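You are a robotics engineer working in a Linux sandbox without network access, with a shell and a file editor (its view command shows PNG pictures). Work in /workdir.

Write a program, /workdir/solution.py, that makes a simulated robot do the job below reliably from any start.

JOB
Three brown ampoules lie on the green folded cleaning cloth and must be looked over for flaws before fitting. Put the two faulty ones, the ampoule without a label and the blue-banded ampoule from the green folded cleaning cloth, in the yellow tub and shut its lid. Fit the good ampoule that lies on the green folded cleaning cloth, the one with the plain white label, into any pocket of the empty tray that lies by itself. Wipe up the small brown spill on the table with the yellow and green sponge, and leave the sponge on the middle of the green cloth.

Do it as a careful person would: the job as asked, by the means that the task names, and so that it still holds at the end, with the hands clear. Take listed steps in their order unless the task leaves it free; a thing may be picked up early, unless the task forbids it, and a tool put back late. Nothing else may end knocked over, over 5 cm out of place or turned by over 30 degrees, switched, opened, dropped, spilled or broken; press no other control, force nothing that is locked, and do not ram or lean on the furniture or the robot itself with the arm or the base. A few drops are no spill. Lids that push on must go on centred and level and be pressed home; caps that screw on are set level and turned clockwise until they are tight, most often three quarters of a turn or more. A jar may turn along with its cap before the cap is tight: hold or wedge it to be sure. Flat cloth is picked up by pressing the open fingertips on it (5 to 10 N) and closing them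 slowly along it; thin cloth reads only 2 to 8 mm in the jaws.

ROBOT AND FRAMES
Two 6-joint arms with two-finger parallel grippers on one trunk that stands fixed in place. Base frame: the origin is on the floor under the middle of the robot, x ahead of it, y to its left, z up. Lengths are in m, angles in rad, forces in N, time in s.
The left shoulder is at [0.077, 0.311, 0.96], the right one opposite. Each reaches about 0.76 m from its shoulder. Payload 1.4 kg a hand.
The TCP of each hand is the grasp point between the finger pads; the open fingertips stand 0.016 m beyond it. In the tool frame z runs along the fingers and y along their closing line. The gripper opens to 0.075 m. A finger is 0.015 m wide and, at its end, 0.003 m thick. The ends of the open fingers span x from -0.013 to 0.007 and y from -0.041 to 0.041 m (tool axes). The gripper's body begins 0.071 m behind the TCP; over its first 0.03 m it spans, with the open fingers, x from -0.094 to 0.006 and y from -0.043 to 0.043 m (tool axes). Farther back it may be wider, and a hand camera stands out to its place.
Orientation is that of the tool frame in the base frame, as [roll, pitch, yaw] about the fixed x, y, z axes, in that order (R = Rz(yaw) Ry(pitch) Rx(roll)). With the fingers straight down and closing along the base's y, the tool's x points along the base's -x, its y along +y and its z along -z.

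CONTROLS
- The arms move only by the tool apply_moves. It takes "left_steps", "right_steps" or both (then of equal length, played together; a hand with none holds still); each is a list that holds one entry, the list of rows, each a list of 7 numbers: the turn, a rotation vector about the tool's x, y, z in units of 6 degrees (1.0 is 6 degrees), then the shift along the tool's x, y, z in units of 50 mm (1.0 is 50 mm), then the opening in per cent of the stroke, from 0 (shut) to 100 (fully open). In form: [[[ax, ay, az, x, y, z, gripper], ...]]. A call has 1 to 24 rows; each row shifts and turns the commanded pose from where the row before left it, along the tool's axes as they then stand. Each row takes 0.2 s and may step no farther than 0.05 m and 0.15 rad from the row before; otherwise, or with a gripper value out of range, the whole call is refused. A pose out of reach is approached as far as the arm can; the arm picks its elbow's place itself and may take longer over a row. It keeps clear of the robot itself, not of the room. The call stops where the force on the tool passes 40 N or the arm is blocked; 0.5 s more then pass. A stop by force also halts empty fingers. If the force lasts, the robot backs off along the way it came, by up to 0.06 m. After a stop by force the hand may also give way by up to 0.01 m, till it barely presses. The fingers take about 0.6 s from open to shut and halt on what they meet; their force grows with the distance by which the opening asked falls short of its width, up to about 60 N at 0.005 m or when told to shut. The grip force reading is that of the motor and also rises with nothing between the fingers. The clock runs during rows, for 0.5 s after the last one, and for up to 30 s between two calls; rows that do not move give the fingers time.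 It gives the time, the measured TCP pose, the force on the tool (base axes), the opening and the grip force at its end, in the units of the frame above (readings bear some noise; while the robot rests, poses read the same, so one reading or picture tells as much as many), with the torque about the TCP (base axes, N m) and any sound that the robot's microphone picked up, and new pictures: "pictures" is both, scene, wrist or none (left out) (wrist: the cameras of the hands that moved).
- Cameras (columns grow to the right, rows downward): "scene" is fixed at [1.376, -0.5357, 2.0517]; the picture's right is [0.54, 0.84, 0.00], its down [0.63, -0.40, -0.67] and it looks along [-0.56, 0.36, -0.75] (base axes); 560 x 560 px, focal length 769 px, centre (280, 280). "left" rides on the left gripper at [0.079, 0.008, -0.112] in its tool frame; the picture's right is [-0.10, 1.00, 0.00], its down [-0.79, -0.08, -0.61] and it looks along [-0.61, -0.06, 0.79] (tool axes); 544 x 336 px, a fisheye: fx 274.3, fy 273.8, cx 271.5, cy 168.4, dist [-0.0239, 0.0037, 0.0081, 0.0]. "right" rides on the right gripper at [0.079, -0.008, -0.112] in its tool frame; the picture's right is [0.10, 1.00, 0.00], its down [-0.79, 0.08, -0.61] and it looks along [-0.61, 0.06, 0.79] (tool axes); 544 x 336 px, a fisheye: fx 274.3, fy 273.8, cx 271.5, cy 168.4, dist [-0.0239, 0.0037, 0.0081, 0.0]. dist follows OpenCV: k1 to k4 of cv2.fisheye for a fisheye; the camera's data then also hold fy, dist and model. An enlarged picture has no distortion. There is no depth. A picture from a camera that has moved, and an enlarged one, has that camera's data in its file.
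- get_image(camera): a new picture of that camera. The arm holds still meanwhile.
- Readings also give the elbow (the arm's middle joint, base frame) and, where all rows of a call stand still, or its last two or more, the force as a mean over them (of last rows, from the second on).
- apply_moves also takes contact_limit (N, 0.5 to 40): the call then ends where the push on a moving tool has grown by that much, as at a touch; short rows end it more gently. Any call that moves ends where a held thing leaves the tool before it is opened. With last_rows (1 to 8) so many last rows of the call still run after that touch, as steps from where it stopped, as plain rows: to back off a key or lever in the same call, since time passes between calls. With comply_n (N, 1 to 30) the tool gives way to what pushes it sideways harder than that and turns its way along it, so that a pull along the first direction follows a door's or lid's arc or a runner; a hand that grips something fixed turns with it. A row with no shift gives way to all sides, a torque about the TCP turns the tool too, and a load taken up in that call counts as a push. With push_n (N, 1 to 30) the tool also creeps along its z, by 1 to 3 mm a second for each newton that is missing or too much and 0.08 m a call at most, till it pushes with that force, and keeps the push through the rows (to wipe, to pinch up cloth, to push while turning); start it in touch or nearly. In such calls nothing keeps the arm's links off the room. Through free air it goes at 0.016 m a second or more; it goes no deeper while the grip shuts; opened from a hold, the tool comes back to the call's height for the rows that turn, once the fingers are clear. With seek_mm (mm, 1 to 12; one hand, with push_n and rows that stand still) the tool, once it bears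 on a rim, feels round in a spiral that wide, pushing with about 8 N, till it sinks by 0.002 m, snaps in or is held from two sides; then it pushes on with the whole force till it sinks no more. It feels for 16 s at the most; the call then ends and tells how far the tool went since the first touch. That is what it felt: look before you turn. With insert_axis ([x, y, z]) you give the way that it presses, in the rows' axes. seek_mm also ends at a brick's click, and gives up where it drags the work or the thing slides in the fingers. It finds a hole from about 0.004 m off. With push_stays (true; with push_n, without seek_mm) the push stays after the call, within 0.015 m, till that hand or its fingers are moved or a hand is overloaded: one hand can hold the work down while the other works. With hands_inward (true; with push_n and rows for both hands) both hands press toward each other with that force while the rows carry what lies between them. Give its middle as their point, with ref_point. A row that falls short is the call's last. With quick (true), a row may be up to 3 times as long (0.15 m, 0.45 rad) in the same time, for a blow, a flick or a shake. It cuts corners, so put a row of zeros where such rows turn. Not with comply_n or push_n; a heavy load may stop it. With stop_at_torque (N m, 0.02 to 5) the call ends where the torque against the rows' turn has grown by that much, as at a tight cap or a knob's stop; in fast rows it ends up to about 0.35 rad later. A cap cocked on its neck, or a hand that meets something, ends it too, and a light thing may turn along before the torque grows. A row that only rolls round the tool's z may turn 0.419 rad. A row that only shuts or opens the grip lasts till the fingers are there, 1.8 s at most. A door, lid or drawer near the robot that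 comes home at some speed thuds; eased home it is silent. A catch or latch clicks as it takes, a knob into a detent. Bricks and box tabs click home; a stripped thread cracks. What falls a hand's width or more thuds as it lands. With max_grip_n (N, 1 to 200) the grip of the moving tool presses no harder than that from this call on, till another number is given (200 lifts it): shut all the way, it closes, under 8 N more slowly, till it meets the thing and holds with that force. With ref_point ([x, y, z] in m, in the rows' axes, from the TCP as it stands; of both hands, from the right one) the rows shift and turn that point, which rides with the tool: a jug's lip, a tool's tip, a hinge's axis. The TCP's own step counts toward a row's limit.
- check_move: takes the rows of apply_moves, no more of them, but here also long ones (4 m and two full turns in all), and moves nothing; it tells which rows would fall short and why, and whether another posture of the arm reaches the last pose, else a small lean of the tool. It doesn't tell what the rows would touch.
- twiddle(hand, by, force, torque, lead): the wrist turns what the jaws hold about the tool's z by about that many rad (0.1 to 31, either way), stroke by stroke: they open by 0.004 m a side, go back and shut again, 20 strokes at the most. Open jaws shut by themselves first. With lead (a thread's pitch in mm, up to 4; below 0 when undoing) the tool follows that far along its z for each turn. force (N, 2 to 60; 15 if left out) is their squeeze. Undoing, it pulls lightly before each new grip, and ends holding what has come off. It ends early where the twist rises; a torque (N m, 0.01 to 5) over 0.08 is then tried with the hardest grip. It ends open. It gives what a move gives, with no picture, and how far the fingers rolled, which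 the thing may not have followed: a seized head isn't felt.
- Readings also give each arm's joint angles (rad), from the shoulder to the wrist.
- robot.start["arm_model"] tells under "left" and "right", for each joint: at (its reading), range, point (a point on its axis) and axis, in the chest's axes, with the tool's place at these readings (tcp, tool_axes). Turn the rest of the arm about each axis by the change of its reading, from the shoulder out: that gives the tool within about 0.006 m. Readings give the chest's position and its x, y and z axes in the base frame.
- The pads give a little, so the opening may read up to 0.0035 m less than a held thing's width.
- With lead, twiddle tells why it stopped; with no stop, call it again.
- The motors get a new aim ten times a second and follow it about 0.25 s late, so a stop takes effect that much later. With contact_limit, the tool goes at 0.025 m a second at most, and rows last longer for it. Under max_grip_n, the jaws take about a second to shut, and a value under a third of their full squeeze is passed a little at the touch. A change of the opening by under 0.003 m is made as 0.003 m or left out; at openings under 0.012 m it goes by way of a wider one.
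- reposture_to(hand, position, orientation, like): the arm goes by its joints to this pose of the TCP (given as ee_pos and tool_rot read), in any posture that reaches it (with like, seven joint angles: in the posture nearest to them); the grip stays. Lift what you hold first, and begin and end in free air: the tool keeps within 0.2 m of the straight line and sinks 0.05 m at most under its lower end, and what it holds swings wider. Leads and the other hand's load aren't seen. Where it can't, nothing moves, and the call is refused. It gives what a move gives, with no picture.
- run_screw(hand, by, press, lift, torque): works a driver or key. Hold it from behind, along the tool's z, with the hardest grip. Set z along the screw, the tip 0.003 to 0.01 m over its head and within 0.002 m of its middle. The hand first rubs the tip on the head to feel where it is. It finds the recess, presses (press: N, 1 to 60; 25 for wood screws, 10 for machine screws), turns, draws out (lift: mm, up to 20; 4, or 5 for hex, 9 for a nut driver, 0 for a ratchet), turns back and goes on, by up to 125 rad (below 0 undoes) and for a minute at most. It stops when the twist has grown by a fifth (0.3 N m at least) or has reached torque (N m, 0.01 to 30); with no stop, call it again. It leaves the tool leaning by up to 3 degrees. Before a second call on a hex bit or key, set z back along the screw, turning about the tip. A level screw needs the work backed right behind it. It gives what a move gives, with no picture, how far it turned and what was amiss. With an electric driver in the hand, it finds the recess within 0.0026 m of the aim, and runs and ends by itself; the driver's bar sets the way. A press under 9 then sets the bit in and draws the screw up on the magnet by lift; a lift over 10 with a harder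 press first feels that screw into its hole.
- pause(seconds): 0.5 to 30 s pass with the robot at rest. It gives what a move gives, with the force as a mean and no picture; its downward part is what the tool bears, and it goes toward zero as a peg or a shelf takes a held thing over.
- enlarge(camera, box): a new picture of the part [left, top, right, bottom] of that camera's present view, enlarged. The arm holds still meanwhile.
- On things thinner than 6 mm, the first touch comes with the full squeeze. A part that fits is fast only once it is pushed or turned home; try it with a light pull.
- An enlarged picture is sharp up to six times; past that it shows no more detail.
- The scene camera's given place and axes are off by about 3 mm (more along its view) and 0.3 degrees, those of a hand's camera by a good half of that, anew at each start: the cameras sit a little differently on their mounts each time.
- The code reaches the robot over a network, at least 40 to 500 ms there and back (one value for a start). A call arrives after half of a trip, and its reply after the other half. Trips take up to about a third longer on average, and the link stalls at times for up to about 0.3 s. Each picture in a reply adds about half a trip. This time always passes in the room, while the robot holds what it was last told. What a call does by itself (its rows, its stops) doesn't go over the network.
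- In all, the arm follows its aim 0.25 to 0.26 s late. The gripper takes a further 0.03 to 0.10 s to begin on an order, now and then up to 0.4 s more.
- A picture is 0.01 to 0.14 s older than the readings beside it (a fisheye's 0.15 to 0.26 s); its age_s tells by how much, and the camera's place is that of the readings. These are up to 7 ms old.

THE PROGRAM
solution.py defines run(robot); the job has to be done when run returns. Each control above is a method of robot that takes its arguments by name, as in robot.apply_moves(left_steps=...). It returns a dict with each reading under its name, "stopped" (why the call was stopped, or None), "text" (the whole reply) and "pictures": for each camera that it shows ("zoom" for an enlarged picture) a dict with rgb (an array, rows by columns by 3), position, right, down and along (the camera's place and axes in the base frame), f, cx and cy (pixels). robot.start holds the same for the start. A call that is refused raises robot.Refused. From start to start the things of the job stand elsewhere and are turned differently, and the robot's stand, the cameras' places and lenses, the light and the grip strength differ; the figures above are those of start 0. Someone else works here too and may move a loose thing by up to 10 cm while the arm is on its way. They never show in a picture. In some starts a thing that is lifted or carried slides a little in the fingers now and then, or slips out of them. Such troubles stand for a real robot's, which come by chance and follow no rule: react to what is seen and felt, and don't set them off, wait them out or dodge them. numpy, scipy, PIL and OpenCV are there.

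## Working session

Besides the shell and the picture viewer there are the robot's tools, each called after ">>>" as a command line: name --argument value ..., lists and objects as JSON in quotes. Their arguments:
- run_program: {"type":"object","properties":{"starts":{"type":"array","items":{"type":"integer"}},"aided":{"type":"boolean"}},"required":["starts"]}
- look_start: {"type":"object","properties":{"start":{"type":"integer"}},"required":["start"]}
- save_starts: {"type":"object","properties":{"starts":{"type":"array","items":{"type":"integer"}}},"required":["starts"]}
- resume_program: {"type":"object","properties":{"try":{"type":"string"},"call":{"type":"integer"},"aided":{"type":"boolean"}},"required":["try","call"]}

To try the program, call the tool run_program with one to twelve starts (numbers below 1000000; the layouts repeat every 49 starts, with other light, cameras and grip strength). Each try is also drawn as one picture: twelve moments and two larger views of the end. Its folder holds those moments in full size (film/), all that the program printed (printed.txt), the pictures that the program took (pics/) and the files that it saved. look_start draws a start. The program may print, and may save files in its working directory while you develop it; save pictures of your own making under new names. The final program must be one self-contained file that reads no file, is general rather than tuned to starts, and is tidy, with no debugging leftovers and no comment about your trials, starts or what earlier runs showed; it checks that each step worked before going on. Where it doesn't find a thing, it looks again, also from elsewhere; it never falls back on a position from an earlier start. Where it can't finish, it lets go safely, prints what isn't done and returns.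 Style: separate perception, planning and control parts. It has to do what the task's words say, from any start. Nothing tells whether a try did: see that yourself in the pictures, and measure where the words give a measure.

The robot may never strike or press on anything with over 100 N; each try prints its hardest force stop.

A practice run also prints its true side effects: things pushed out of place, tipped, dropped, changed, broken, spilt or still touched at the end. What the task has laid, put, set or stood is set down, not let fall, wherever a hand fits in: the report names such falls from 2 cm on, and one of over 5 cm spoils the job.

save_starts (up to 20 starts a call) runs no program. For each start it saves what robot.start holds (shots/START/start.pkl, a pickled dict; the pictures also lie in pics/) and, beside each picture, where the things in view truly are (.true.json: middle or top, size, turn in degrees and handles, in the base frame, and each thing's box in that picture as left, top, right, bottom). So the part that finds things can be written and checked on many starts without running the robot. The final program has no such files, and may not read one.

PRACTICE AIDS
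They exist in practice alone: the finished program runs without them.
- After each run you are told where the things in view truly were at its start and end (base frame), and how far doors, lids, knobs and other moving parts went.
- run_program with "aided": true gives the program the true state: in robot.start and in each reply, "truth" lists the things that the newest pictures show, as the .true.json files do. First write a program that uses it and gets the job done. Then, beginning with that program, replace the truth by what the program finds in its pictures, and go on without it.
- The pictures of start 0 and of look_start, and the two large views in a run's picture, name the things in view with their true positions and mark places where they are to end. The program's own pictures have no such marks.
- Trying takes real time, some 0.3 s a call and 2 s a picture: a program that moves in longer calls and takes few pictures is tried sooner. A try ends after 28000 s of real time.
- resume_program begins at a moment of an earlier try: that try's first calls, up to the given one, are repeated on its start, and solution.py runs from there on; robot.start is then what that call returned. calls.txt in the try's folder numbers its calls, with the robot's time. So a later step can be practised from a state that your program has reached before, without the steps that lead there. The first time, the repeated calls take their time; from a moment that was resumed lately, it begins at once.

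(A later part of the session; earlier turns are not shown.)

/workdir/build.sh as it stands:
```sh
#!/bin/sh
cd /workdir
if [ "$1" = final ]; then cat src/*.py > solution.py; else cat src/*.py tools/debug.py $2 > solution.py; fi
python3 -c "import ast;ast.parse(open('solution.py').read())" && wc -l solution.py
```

```bash
cd /workdir && ./build.sh dev && wc -l solution.py src/*.py && awk 'length>120' src/*.py | head && cat src/g_job.py
```

```text
2083 solution.py
  2083 solution.py
     9 src/a_head.py
   161 src/b1_geometry.py
    97 src/b2_shapes.py
   129 src/c_camera.py
   292 src/d_finding.py
   161 src/d_world.py
   401 src/e_planning.py
   164 src/f_control.py
   581 src/g_job.py
  4078 total


# =============================================================================
# The job: getting about, finding, picking and laying
# =============================================================================

GRIP_FORCE = {"ampoule": 15, "sponge": 9, "nothing": 15}
PARKING = {"left": [0.26, 0.47, 0.99], "right": [0.26, -0.47, 0.99]}
SURVEY_POINTS = [("right", [0.47, -0.24]), ("left", [0.45, 0.1]), ("right", [0.45, -0.05]), ("right", [0.58, -0.36]),
                 ("left", [0.58, 0.0]), ("left", [0.45, 0.28])]


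class Worker:
    """The skills that the steps of the job share."""

    def __init__(self, robot):
        self.link, self.world = Link(robot), World()
        self.arms = {hand: Arm(self.link, hand) for hand in HANDS}
        self.things = self.world.things

    def other(self, arm):
        return next(other for other in self.arms.values() if other is not arm)

    def planner(self, arm):
        return Planner(arm.skew, self.things)

    def best_arm(self, plan_with):
        """The arm with the cheapest plan, and that plan."""
        return min(((arm, plan_with(self.planner(arm))) for arm in self.arms.values()), key=lambda pair: pair[1].cost)

    def nearest_arm(self, point):
        return min(self.arms.values(), key=lambda arm: np.linalg.norm(point - SHOULDER_AXIS[arm.hand]))

    def go(self, arm, goal):
        distance, angle = gap_between(arm.pose, goal)
        if distance > 0.003 or angle > 0.03:
            path = self.planner(arm).route(arm.pose, goal, arm.hull, 0.02 if arm.load else 0.03)
            if path is None or not arm.follow(path) and gap_between(arm.pose, goal)[0] > 0.015:
                raise Trouble(f"the {arm.hand} arm found no clear way")

    def park(self, arm):
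        place = PARKING[arm.hand]
        goal = arm.skew.true_pose(tool_pose(place, tool_rotation(bearing(arm.hand, place), 0.1)))
        if gap_between(arm.pose, goal)[0] > 0.05:
            self.go(arm, goal)

    def travel(self, arm, goal):
        """Go to a pose by a clear way, with the other arm out of the work area."""
        self.park(self.other(arm))
        self.go(arm, goal)

    def view(self, arm, point, distance, target=None, yaw=None):
        """Bring a hand's camera to bear on a point. Returns whether it could."""
        bulky = bool(arm.load) and arm.load[1] == "sponge"
        plan = plan_view(self.planner(arm), point, distance, arm.hull, target, yaw, bulky)
        if plan:
            self.travel(arm, plan.poses[0])
        return bool(plan)

    def glance(self, arm, target=None, lid_moved=False):
        """Look from where the hand is. Returns whether the target was seen."""
        shot = arm.look()
        seen = self.world.observe(shot, target, lid_moved)
        arm.skew.slant = shot.slant
        return target in seen

    def survey(self, names):
        """Search the whole work area, with the fixed camera and then with the hands. Returns what is missing."""
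        missing = self.world.survey(self.link.scene(), names)
        for hand, place in SURVEY_POINTS:
            arm = self.arms[hand]
            if missing and self.view(arm, np.append(place, TABLE_Z), 0.4):
                missing = self.world.survey(arm.look(), missing)
        return missing

    def inspect(self, arm, name, lid_moved=False):
        """Look at a thing from close by; if it is not there, from other sides and then everywhere."""
        height, distance = {"tub": (0.09, 0.3), "cloth": (0.02, 0.3), "sponge": (0.04, 0.27)}.get(name, (0.0, 0.25))
        for attempt, (scale, swing) in enumerate(((1, 0), (1.25, 0.7), (1.25, -0.7), (1, 0), (1.25, 0.7))):
            if name not in self.things or attempt == 3:
                if self.survey([name]):
                    break
            elif attempt:
                self.world.notice_moves(self.link.scene())
            point = self.things[name].position + height * UP
            if self.view(arm, point, scale * distance, name, bearing(arm.hand, point) + swing):
                if self.glance(arm, name, lid_moved):
                    return
        raise Trouble(f"the {name} was not found")

    def spot(self, arm, label, near, reach):
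        """Look from where the hand is for the ampoules around a place. Returns whether this one was seen."""
        shot = arm.look(near, reach + 0.03)
        seen = self.world.observe_ampoules(shot, near, reach, label)
        arm.skew.slant = shot.slant
        return seen

    def find_ampoule(self, label):
        """Look an ampoule over where it should be, then from other sides and farther round."""
        last = self.things.pop(label, self.things["cloth"]).position
        around = [last + [0.1 * x, 0.1 * y, 0] for x, y in ((0, -1), (0, 1), (-0.8, 0), (1, 0))]
        farther = sorted(lattice(span(0.3, 0.62, 0.16), span(-0.4, 0.35, 0.15), [0]),
                         key=lambda place: np.linalg.norm((place - last)[:2]))
        looks = [(last, 0.23, 0), (last, 0.32, 0.7), (None, 0.26, 0), (last, 0.32, -0.7),
                 *((place, 0.3, 0) for place in around + farther)]
        for point, distance, swing in looks:
            if point is None:
                self.inspect(self.nearest_arm(self.things["cloth"].position), "cloth")
                point = self.things["cloth"].position
            arm, point = self.nearest_arm(point), np.append(point[:2], TABLE_Z + CLOTH_HEIGHT)
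            if self.view(arm, point, distance, yaw=bearing(arm.hand, point) + swing):
                self.glance(arm)
                if self.spot(arm, label, point, 0.42 * distance):
                    return True
        return False

    def locate(self, name):
        if name in NAMES:
            self.inspect(self.nearest_arm(self.things.get(name, self.things["tub"]).position), name)
        elif not self.find_ampoule(name):
            raise Trouble("the ampoule was not found")

    def sight_tray(self, arm):
        """Look closely at the tray below the hand."""
        shot = arm.look(self.things["tray"].position, 0.12)
        found = self.world.sight(shot, {"tray": self.things["tray"]}, 0.03)
        if not found:
            raise Trouble("the tray is no longer where it was")
        self.things["tray"], arm.skew.slant = found["tray"], shot.slant

    def sight_from_here(self, arm, name, reach):
        """Look for a thing from where the open hand is. Returns whether it is there."""
        thing = self.things[name]
        if thing.kind == "sponge":
            return self.glance(arm, name)
        if thing.ground != "cloth":
            self.glance(arm)
        if thing.ground == "plastic" and self.world.covers("tray", thing.position, 0.01):
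            self.sight_tray(arm)
        return self.spot(arm, name, thing.position, reach)

    def hover(self, arm, name, purpose):
        """Bring the open hand over a thing until its own camera confirms the place. Returns the grasp's plan."""
        confirmed = False
        for _ in range(5):
            plan = plan_grasp(self.planner(arm), name, purpose)
            if not plan:
                raise Trouble(f"no grasp on the {self.things[name].kind} is within reach")
            distance, angle = gap_between(arm.pose, plan.poses[0])
            if confirmed and distance < 0.02 and angle < 0.25:
                return plan
            self.travel(arm, plan.poses[0])
            place, confirmed = self.things[name].position, self.sight_from_here(arm, name, 0.04)
            if not confirmed:                           # the fingers may hide it
                if not self.view(arm, place, 0.25) or not self.sight_from_here(arm, name, 0.1):
                    break
                confirmed = np.linalg.norm(self.things[name].position - place) < 0.008
                if confirmed:
                    self.travel(arm, plan.poses[0])
        raise Trouble(f"the {self.things[name].kind} is no longer where it was")

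    def sponge_shift(self, arm):
        """A last look from just above the sponge. Returns how far it lies from where it was taken to be."""
        before = self.things["sponge"].position
        self.glance(arm, "sponge")
        shift = self.things["sponge"].position - before
        if np.linalg.norm(shift) > 0.015:
            raise Trouble("the sponge is no longer where it was")
        return shift

    def pick(self, arm, name, purpose):
        """Hover over a thing, feel for the ground beside it, grip it and lift it."""
        kind, ground = self.things[name].kind, self.things[name].ground
        jaws, _ = approach_for(self.things, name)
        self.park(self.other(arm))
        arm.grip(jaws)
        plan = self.hover(arm, name, purpose)
        grasp = plan.poses[-1]
        if kind == "ampoule":
            arm.move(shifted(grasp, 0.02 * UP))
            arm.settle(shifted(grasp, 0.012 * UP), 0.002)
            arm.lower(shifted(grasp, 0.012 * UP), 0.033)
            if ground != "cloth":
                arm.ease(TABLE_Z + TRAY_HEIGHT if ground == "plastic" else 0.0)
        else:
            arm.move(shifted(grasp, 0.036 * UP), 0.01)
            _, above, entry, grasp = shifted(plan.poses, self.sponge_shift(arm))
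            arm.settle(above)
            arm.creep(shifted(entry, 0.004 * UP))
            arm.settle(shifted(entry, 0.004 * UP))
            arm.creep(shifted(grasp, 0.004 * UP))
            arm.lower(shifted(grasp, 0.004 * UP), 0.03)
            arm.move(shifted(arm.pose, (0.006 - 0.02 * abs(grasp[2, 1])) * UP), 0.003)
        arm.grip(0.0, GRIP_FORCE[kind])
        for _ in range(4 * (ground == "plastic")):
            if arm.opening > GRIP_WIDTHS[kind][1]:      # the fingertips have caught the tray's ridges
                arm.grip(jaws)
                arm.move(shifted(arm.pose, 0.0015 * UP))
                arm.grip(0.0)
        if not arm.holds_well(kind):
            arm.grip(jaws)
            arm.move(shifted(arm.pose, 0.015 * UP), 0.008)
            arm.move(plan.poses[0])
            raise Trouble(f"the grip missed the {kind}")
        arm.load = (name, kind, plan.held)
        del self.things[name]
        arm.move(shifted(grasp, 0.025 * UP), 0.008)

    def lay(self, arm, plan):
        """Set the load down until it bears, let go and draw back."""
        _, kind, held = arm.load
        self.travel(arm, plan.poses[0])
        arm.settle(shifted(plan.poses[-1], 0.01 * UP), 0.003)
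        arm.lower(shifted(plan.poses[-1], 0.01 * UP), 0.033)
        arm.ease()
        self.leave(arm, arm.pose @ held)
        arm.release(JAWS[kind])
        arm.move(shifted(arm.pose, HOVER * UP), 0.01)

    def leave(self, arm, pose):
        """Note where the load has been left or has fallen."""
        name, kind, _ = arm.load
        on_cloth = self.world.covers("cloth", pose[:3, 3])
        height = TABLE_Z + CLOTH_HEIGHT * on_cloth + AMPOULE_RADIUS * (kind == "ampoule")
        self.things[name] = Thing(kind, np.append(pose[:2, 3], height), np.arctan2(pose[1, 0], pose[0, 0]),
                                  ground="cloth" if on_cloth else "table")

    def lay_aside(self, arm):
        """Lay the load on a bare place that suits both arms, pointing away from the other one."""
        _, kind, held = arm.load
        shots = [self.link.scene()]
        if self.view(arm, self.things["tray"].position, 0.33):
            shots.append(arm.look())
        places = self.world.free_places(shots, 0.062 if kind == "sponge" else 0.036)
        if not len(places):
            raise Trouble(f"there is no free place for the {kind}")
        points = SHOULDER_AXIS[arm.hand], SHOULDER_AXIS[self.other(arm).hand], self.things["tub"].position
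        from_arm, from_other, from_tub = (np.linalg.norm((places - point)[:, :2], axis=1) for point in points)
        costs = 30 * np.maximum(np.maximum(from_arm - 0.03, from_other), 0.46) + 30 * np.maximum(0.16 - from_tub, 0)
        handiest = np.column_stack([places, costs])[np.argsort(costs)[:100]]
        plan = plan_laying(self.planner(arm), kind, held, handiest, bearing(self.other(arm).hand, handiest[0, :3]))
        if not plan:
            raise Trouble(f"no free place for the {kind} is within reach")
        self.lay(arm, plan)

    def drag_sponge(self):
        """Press the fingertips on a sponge that lies too far out for a grasp, and draw it closer."""
        arm, plan = self.best_arm(plan_drag)
        if not plan:
            raise Trouble("the sponge is out of reach")
        arm.grip(DRAG_JAWS)
        self.travel(arm, plan.poses[0])
        _, on, _, end = shifted(plan.poses, self.sponge_shift(arm))
        arm.settle(shifted(on, 0.012 * UP), 0.003)
        arm.lower(shifted(on, 0.012 * UP), 0.03)
        end = shifted(end, ((tip_of(arm.pose) - tip_of(on))[2] - 0.002) * UP)
        arm.move(end, 0.008)
        arm.move(shifted(end, HOVER * UP), 0.01)
        sponge = self.things["sponge"]
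        self.things["sponge"] = replace(sponge, position=sponge.position + (end - on)[:3, 3] * [1, 1, 0])

    def fetch(self, name, purpose, prepare=lambda arm: None):
        """Take a thing in the hand that suits `purpose`, by way of a handier place if no easy grasp does.

        `prepare(arm)` is called while that hand is still empty.
        """
        holder = next((arm for arm in self.arms.values() if arm.load), None)
        if holder:
            held_name, kind, held = holder.load
            if held_name == name and holder.holds_well(kind) and np.isfinite(purpose(self.planner(holder), held)):
                return holder
            self.lay_aside(holder)
        for tilt in (EASY_TILT, MOST_TILT, MOST_TILT):
            self.locate(name)
            arm, plan = self.best_arm(lambda planner: plan_grasp(planner, name, purpose, tilt))
            if plan:
                prepare(arm)
                self.pick(arm, name, purpose)
                return arm
            arm, plan = self.best_arm(lambda planner: plan_grasp(planner, name, any_purpose, tilt))
            if plan:
                self.pick(arm, name, any_purpose)
                self.lay_aside(arm)
            elif name == "sponge":
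                self.drag_sponge()
        raise Trouble("no arm can take it there")

    def recover(self):
        """After trouble: note what has fallen and draw the hands back from whatever they are near."""
        self.link.call("pause", seconds=1.5)
        for arm in self.arms.values():
            if arm.load and not arm.holds_anything():
                self.leave(arm, arm.pose @ arm.load[2])
                arm.release(NARROW_JAWS)                # a sponge may still hang by a corner
            if self.planner(arm).clearance(arm.pose, arm.hull) < 0.015:
                back = -arm.pose[:3, 2]
                ways = np.array([shifted(arm.pose, 0.03 * way) for way in (UP, unit(UP + back), back)])
                arm.move(ways[np.argmax(self.planner(arm).clearance(ways, arm.hull))], 0.01)


# =============================================================================
# The job: its steps
# =============================================================================

class Job(Worker):
    ATTEMPTS = 5

    def take_stock(self):
        """Find the things, and let the hands learn their skews."""
        missing = self.world.survey(self.link.scene(), NAMES)
        for arm in self.arms.values():
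            self.park(arm)
        missing = missing and self.survey(missing)
        if {"cloth", "tub", "tray"} & set(missing):
            raise Trouble("not found: " + ", ".join(missing))
        self.learn_skews()

    def learn_skews(self):
        """Let both hands and the fixed camera look at the tray; they have to agree on where it lies."""
        def sight_with(arm):
            self.inspect(arm, "tray")
            self.sight_tray(arm)
            return self.things["tray"], arm.reading, arm.pose

        left, right = self.arms.values()
        others, (first, _, _) = dict(self.things), sight_with(right)
        self.park(right)
        scene = self.link.scene()
        fixed = self.world.sight(scene, {"tray": first}, 0.06).get("tray")
        sights = {arm: sight_with(arm) for arm in (left, right)}
        if np.linalg.norm(sights[right][0].position - first.position) > 0.008:
            raise Trouble("the tray has been moved")
        trays = [fixed] if fixed else [tray for tray, _, _ in sights.values()]
        tray = replace(first, position=np.mean([each.position for each in trays], axis=0),
                       yaw=np.mean([each.yaw for each in trays]))
        for arm, (seen, reading, pose) in sights.items():
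            arm.skew.learn(reading, tray.pose @ np.linalg.inv(seen.pose) @ pose)
        self.things.update(others, tray=tray)
        self.world.notice_moves(scene)
        self.inspect(self.nearest_arm(self.things["tub"].position), "tub")

    def tub_is_below(self, arm):
        """From over the tub: whether it stands where it was seen. Its place is trued up to this posture."""
        tub, slant = track_tub(arm.look(), self.things["tub"])
        if tub:
            self.things["tub"], arm.skew.slant = tub, slant
        return bool(tub)

    def discard(self, label):
        """Lower a faulty ampoule into the tub as far as the hand fits, and let it go."""
        if label in self.things and self.world.covers("tub", self.things[label].position, 0.03):
            if not self.find_ampoule(label):            # it slipped over the tub and lies nowhere around it
                self.world.put_away.add(label)
                return
        arm = self.fetch(label, lambda planner, held: plan_tub_release(planner, held).cost)
        for looks in range(4):
            before, plan = self.things["tub"], plan_tub_release(self.planner(arm), arm.load[2])
            if not plan:
                raise Trouble("the tub is out of reach")
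            self.travel(arm, plan.poses[0])
            if self.tub_is_below(arm):
                break
            self.inspect(arm, "tub")
            if looks and np.linalg.norm(self.things["tub"].position - before.position) < 0.01:
                self.travel(arm, plan.poses[0])
                break
        else:
            raise Trouble("the tub keeps moving")
        poses = self.things["tub"].pose @ np.linalg.inv(before.pose) @ plan.poses
        arm.settle(poses[0], 0.003)
        try:
            arm.move(poses[-1], 0.008)
        except Slipped:
            if not self.world.covers("tub", (arm.pose @ arm.load[2])[:3, 3]):
                raise
        arm.release(TUB_JAWS)
        self.world.put_away.add(label)
        self.link.call("pause", seconds=0.5)
        arm.move(poses[0], 0.012)

    def shut_lid(self):
        """Lead the lid over with the shut fingertips, then press it down until its catch takes."""
        def next_goal():
            return np.radians(60) if self.things["tub"].lid > np.radians(80) else 0.0

        clicked, presses = False, 0
        for _ in range(7):
            if not clicked:
                arm, _ = self.best_arm(lambda planner: plan_lid_push(planner, next_goal()))
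            self.inspect(arm, "tub", lid_moved=True)
            tub, goal = self.things["tub"], next_goal()
            if clicked and tub.lid < 0.45 or presses >= 3 and tub.lid < 0.1:
                self.things["tub"] = replace(tub, lid=0.0)
                return
            plan = plan_lid_push(self.planner(arm), goal)
            clicked = bool(plan) and self.push_lid(arm, plan, goal, 0.009 + 0.003 * min(presses, 2))
            presses += bool(plan) and goal == 0
        raise Trouble("the lid did not shut")

    def push_lid(self, arm, plan, goal, lag):
        """Carry out one push; a shut lid is pressed until the tool trails by `lag`. Returns whether it clicked."""
        arm.grip(0.0, GRIP_FORCE["nothing"])
        self.travel(arm, plan.poses[0])
        arm.settle(plan.poses[0], 0.004)
        arm.move(plan.poses[1], 0.012)
        self.things["tub"] = replace(self.things["tub"], lid=goal)
        self.link.sounds = ""
        if goal > 0:
            arm.follow(plan.poses[2:])
            outward = (self.things["tub"].pose @ lid_frame(goal))[:3, 2]
            arm.move(shifted(arm.pose, 0.015 * outward))
            arm.move(shifted(arm.pose, -0.02 * arm.pose[:3, 2]))
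            return False
        above = shifted(plan.poses[-1], 0.012 * UP)
        arm.follow([*(pose for pose in plan.poses[2:] if pose[2, 3] > above[2, 3]), above])
        if "click" not in self.link.sounds:
            arm.lower(above, 0.027 + lag, lag, until=lambda: "click" in self.link.sounds)
        arm.move(shifted(arm.pose, 0.035 * UP))
        return "click" in self.link.sounds

    def sight_heel(self, arm):
        """Look at the tray and the held ampoule. Returns the ampoule's lowest point in the tray's axes."""
        name, kind, held = arm.load
        self.sight_tray(arm)
        fitted, quality = fit_held(arm.look((arm.pose @ held)[:3, 3], 0.032, masked=False), held)
        if quality > 0.5:
            arm.load = (name, kind, fitted)
        return heel_of(np.linalg.inv(self.things["tray"].pose) @ arm.pose @ arm.load[2])

    def lead_into_pocket(self, arm, pocket, slope):
        """Line the ampoule's foot up by eye and dip it into a pocket, close to its end. Returns the pocket."""
        dips, steepest = 0, slope + 0.07

        def goal(height):
            return seat_pose(self.things["tray"], [HEEL_ENTRY, pocket, height], slope) @ np.linalg.inv(arm.load[2])

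        for look in range(20):
            along, across, height = self.sight_heel(arm)
            if height < 0.009:
                pocket = POCKETS[np.argmin(np.abs(POCKETS - across))]
            ahead, aside, slack = along - HEEL_ENTRY, abs(across - pocket), 1 + 0.03 * look
            if height < 0.005 + 0.00007 * look and aside < 0.002 and ahead < 0.0016 * slack:
                return pocket
            square = gap_between(arm.pose, goal(height))[1] < 0.05
            if square and aside < 0.0016 * slack and abs(ahead) < 0.0018 * slack and height < 0.014 and dips < 2:
                arm.move(goal(0.003), 0.003)
                dips += 1
                continue
            if dips == 2:                               # the fingertips bear on the tray before the foot is in
                slope = steepest
            if height < 0.008:
                arm.move(shifted(arm.pose, 0.007 * UP), 0.004)
            arm.settle(goal(0.011 if height < 0.02 else 0.013), 0.001)
            dips = 0
        raise Trouble("the ampoule's foot did not find a pocket")

    def fit_good_ampoule(self):
        """Put the ampoule into a pocket foot first, let the rest of it sink in, and see that it lies flat."""
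        arm = self.fetch("plain", lambda planner, held: choose_pocket(planner, held)[-1],
                         lambda arm: self.inspect(arm, "tray"))
        pocket, slope, _ = choose_pocket(self.planner(arm), arm.load[2])
        above = seat_pose(self.things["tray"], [HEEL_ENTRY, pocket, 0.028], slope)
        self.travel(arm, above @ np.linalg.inv(arm.load[2]))
        before = self.things["tray"].position
        if not self.glance(arm, "tray") or np.linalg.norm(self.things["tray"].position - before) > 0.03:
            self.inspect(arm, "tray")
            raise Trouble("the tray is no longer where it was")
        pocket, tray = self.lead_into_pocket(arm, pocket, slope), self.things["tray"]
        seat = [0, pocket, SEATED_HEIGHT]
        self.things["plain"] = Thing("ampoule", carry(tray.pose, seat), tray.yaw, ground="plastic")
        arm.release(NARROW_JAWS)
        for rise in (0.035, 0.025):
            arm.move(shifted(arm.pose, rise * UP), 0.007)
            self.sight_tray(arm)
            tray = self.things["tray"]
            if lies_seated(arm.look(carry(tray.pose, seat), 0.04), tray, pocket):
                return
        raise Trouble("the ampoule does not lie flat in its pocket")

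    def sponge_cost(self, planner, held):
        wipe = plan_wipe(planner, held).cost if "spill" in self.things else 0.0
        return wipe + min(self.plan_sponge_rest(planner, held).cost, 15.0)

    def plan_sponge_rest(self, planner, held):
        return plan_laying(planner, "sponge", held, [[*self.things["cloth"].position + CLOTH_HEIGHT * UP, 0.0]])

    def wipe(self):
        """Rub the sponge to and fro over the spill until none of it is seen."""
        if "spill" not in self.things:
            self.locate("spill")
        if not any(arm.load for arm in self.arms.values()):
            self.locate("cloth")                        # later the sponge is in the camera's way
        arm = self.fetch("sponge", self.sponge_cost, lambda arm: self.inspect(arm, "spill"))
        for _ in range(4):
            plan = plan_wipe(self.planner(arm), arm.load[2])
            if not plan:
                raise Trouble("the spill is out of reach")
            if not arm.holds_well("sponge"):
                raise Trouble("the sponge has turned in the fingers")
            above, on = plan.poses[:2]
            self.travel(arm, above)
            arm.settle(shifted(on, 0.012 * UP), 0.003)
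            if not arm.lower(shifted(on, 0.012 * UP), 0.036):
                raise Trouble("the sponge did not meet the table")
            corners = shifted(plan.poses[1:], ((tip_of(arm.pose) - tip_of(on))[2] - 0.001) * UP)
            arm.follow(np.concatenate([line_between(a, b, 0.01) for a, b in zip(corners, corners[1:])]))
            arm.move(shifted(corners[-1], 0.04 * UP), 0.01)
            if self.spill_is_gone(arm):
                del self.things["spill"]
                return
        raise Trouble("some of the spill is left")

    def spill_is_gone(self, arm):
        spill = self.things["spill"]
        for swing in (0.0, 0.8, -0.8):
            if self.view(arm, spill.position, 0.24, yaw=bearing(arm.hand, spill.position) + swing):
                area, middle, in_view = spill_left(arm.look(spill.position, 0.12), spill)
                if area > 2e-5:
                    self.things["spill"] = replace(spill, position=middle)
                    return False
                if in_view:
                    return True
        return False

    def sponge_is_centred(self):
        self.locate("sponge")
        return np.linalg.norm((self.things["sponge"].position - self.things["cloth"].position)[:2]) < 0.02

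    def rest_sponge(self):
        """Lay the sponge on the middle of the cloth and see that it lies there."""
        if "sponge" in self.things and self.sponge_is_centred():
            return
        arm = self.fetch("sponge", lambda planner, held: self.plan_sponge_rest(planner, held).cost)
        self.world.notice_moves(self.link.scene())
        plan = self.plan_sponge_rest(self.planner(arm), arm.load[2])
        if not plan:
            raise Trouble("the cloth is out of reach")
        self.lay(arm, plan)
        if not self.sponge_is_centred():
            raise Trouble("the sponge lies off the middle of the cloth")

    def attempt(self, step):
        """Carry out a step, starting it again after trouble. Returns the last trouble if it never works."""
        trouble = None
        for _ in range(self.ATTEMPTS):
            try:
                if trouble:
                    self.recover()
                step()
                return None
            except (Trouble, LookupError, ValueError, cv2.error) as error:
                trouble = error
                print("  trouble:", trouble)
        return trouble

    def clear_hands(self):
        for arm in self.arms.values():
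            if arm.load:
                self.lay_aside(arm)
        for arm in self.arms.values():
            self.park(arm)

    def run(self):
        steps = [("find the things", self.take_stock, ()),
                 ("put the ampoule without a label in the tub", lambda: self.discard("bare"), (0,)),
                 ("put the blue-banded ampoule in the tub", lambda: self.discard("blue"), (0,)),
                 ("shut the tub's lid", self.shut_lid, (1, 2)),
                 ("fit the good ampoule into the tray", self.fit_good_ampoule, (0,)),
                 ("wipe up the spill", self.wipe, (0,)),
                 ("leave the sponge on the middle of the cloth", self.rest_sponge, (0,)),
                 ("clear the hands", self.clear_hands, ())]
        done = set()
        for number, (words, step, needs) in enumerate(steps):
            trouble = self.attempt(step) if done.issuperset(needs) else "an earlier step is not done"
            print(f"NOT DONE: {words} ({trouble})" if trouble else f"done: {words}")
            if not trouble:
                done.add(number)


def run(robot):
    Job(robot).run()
```

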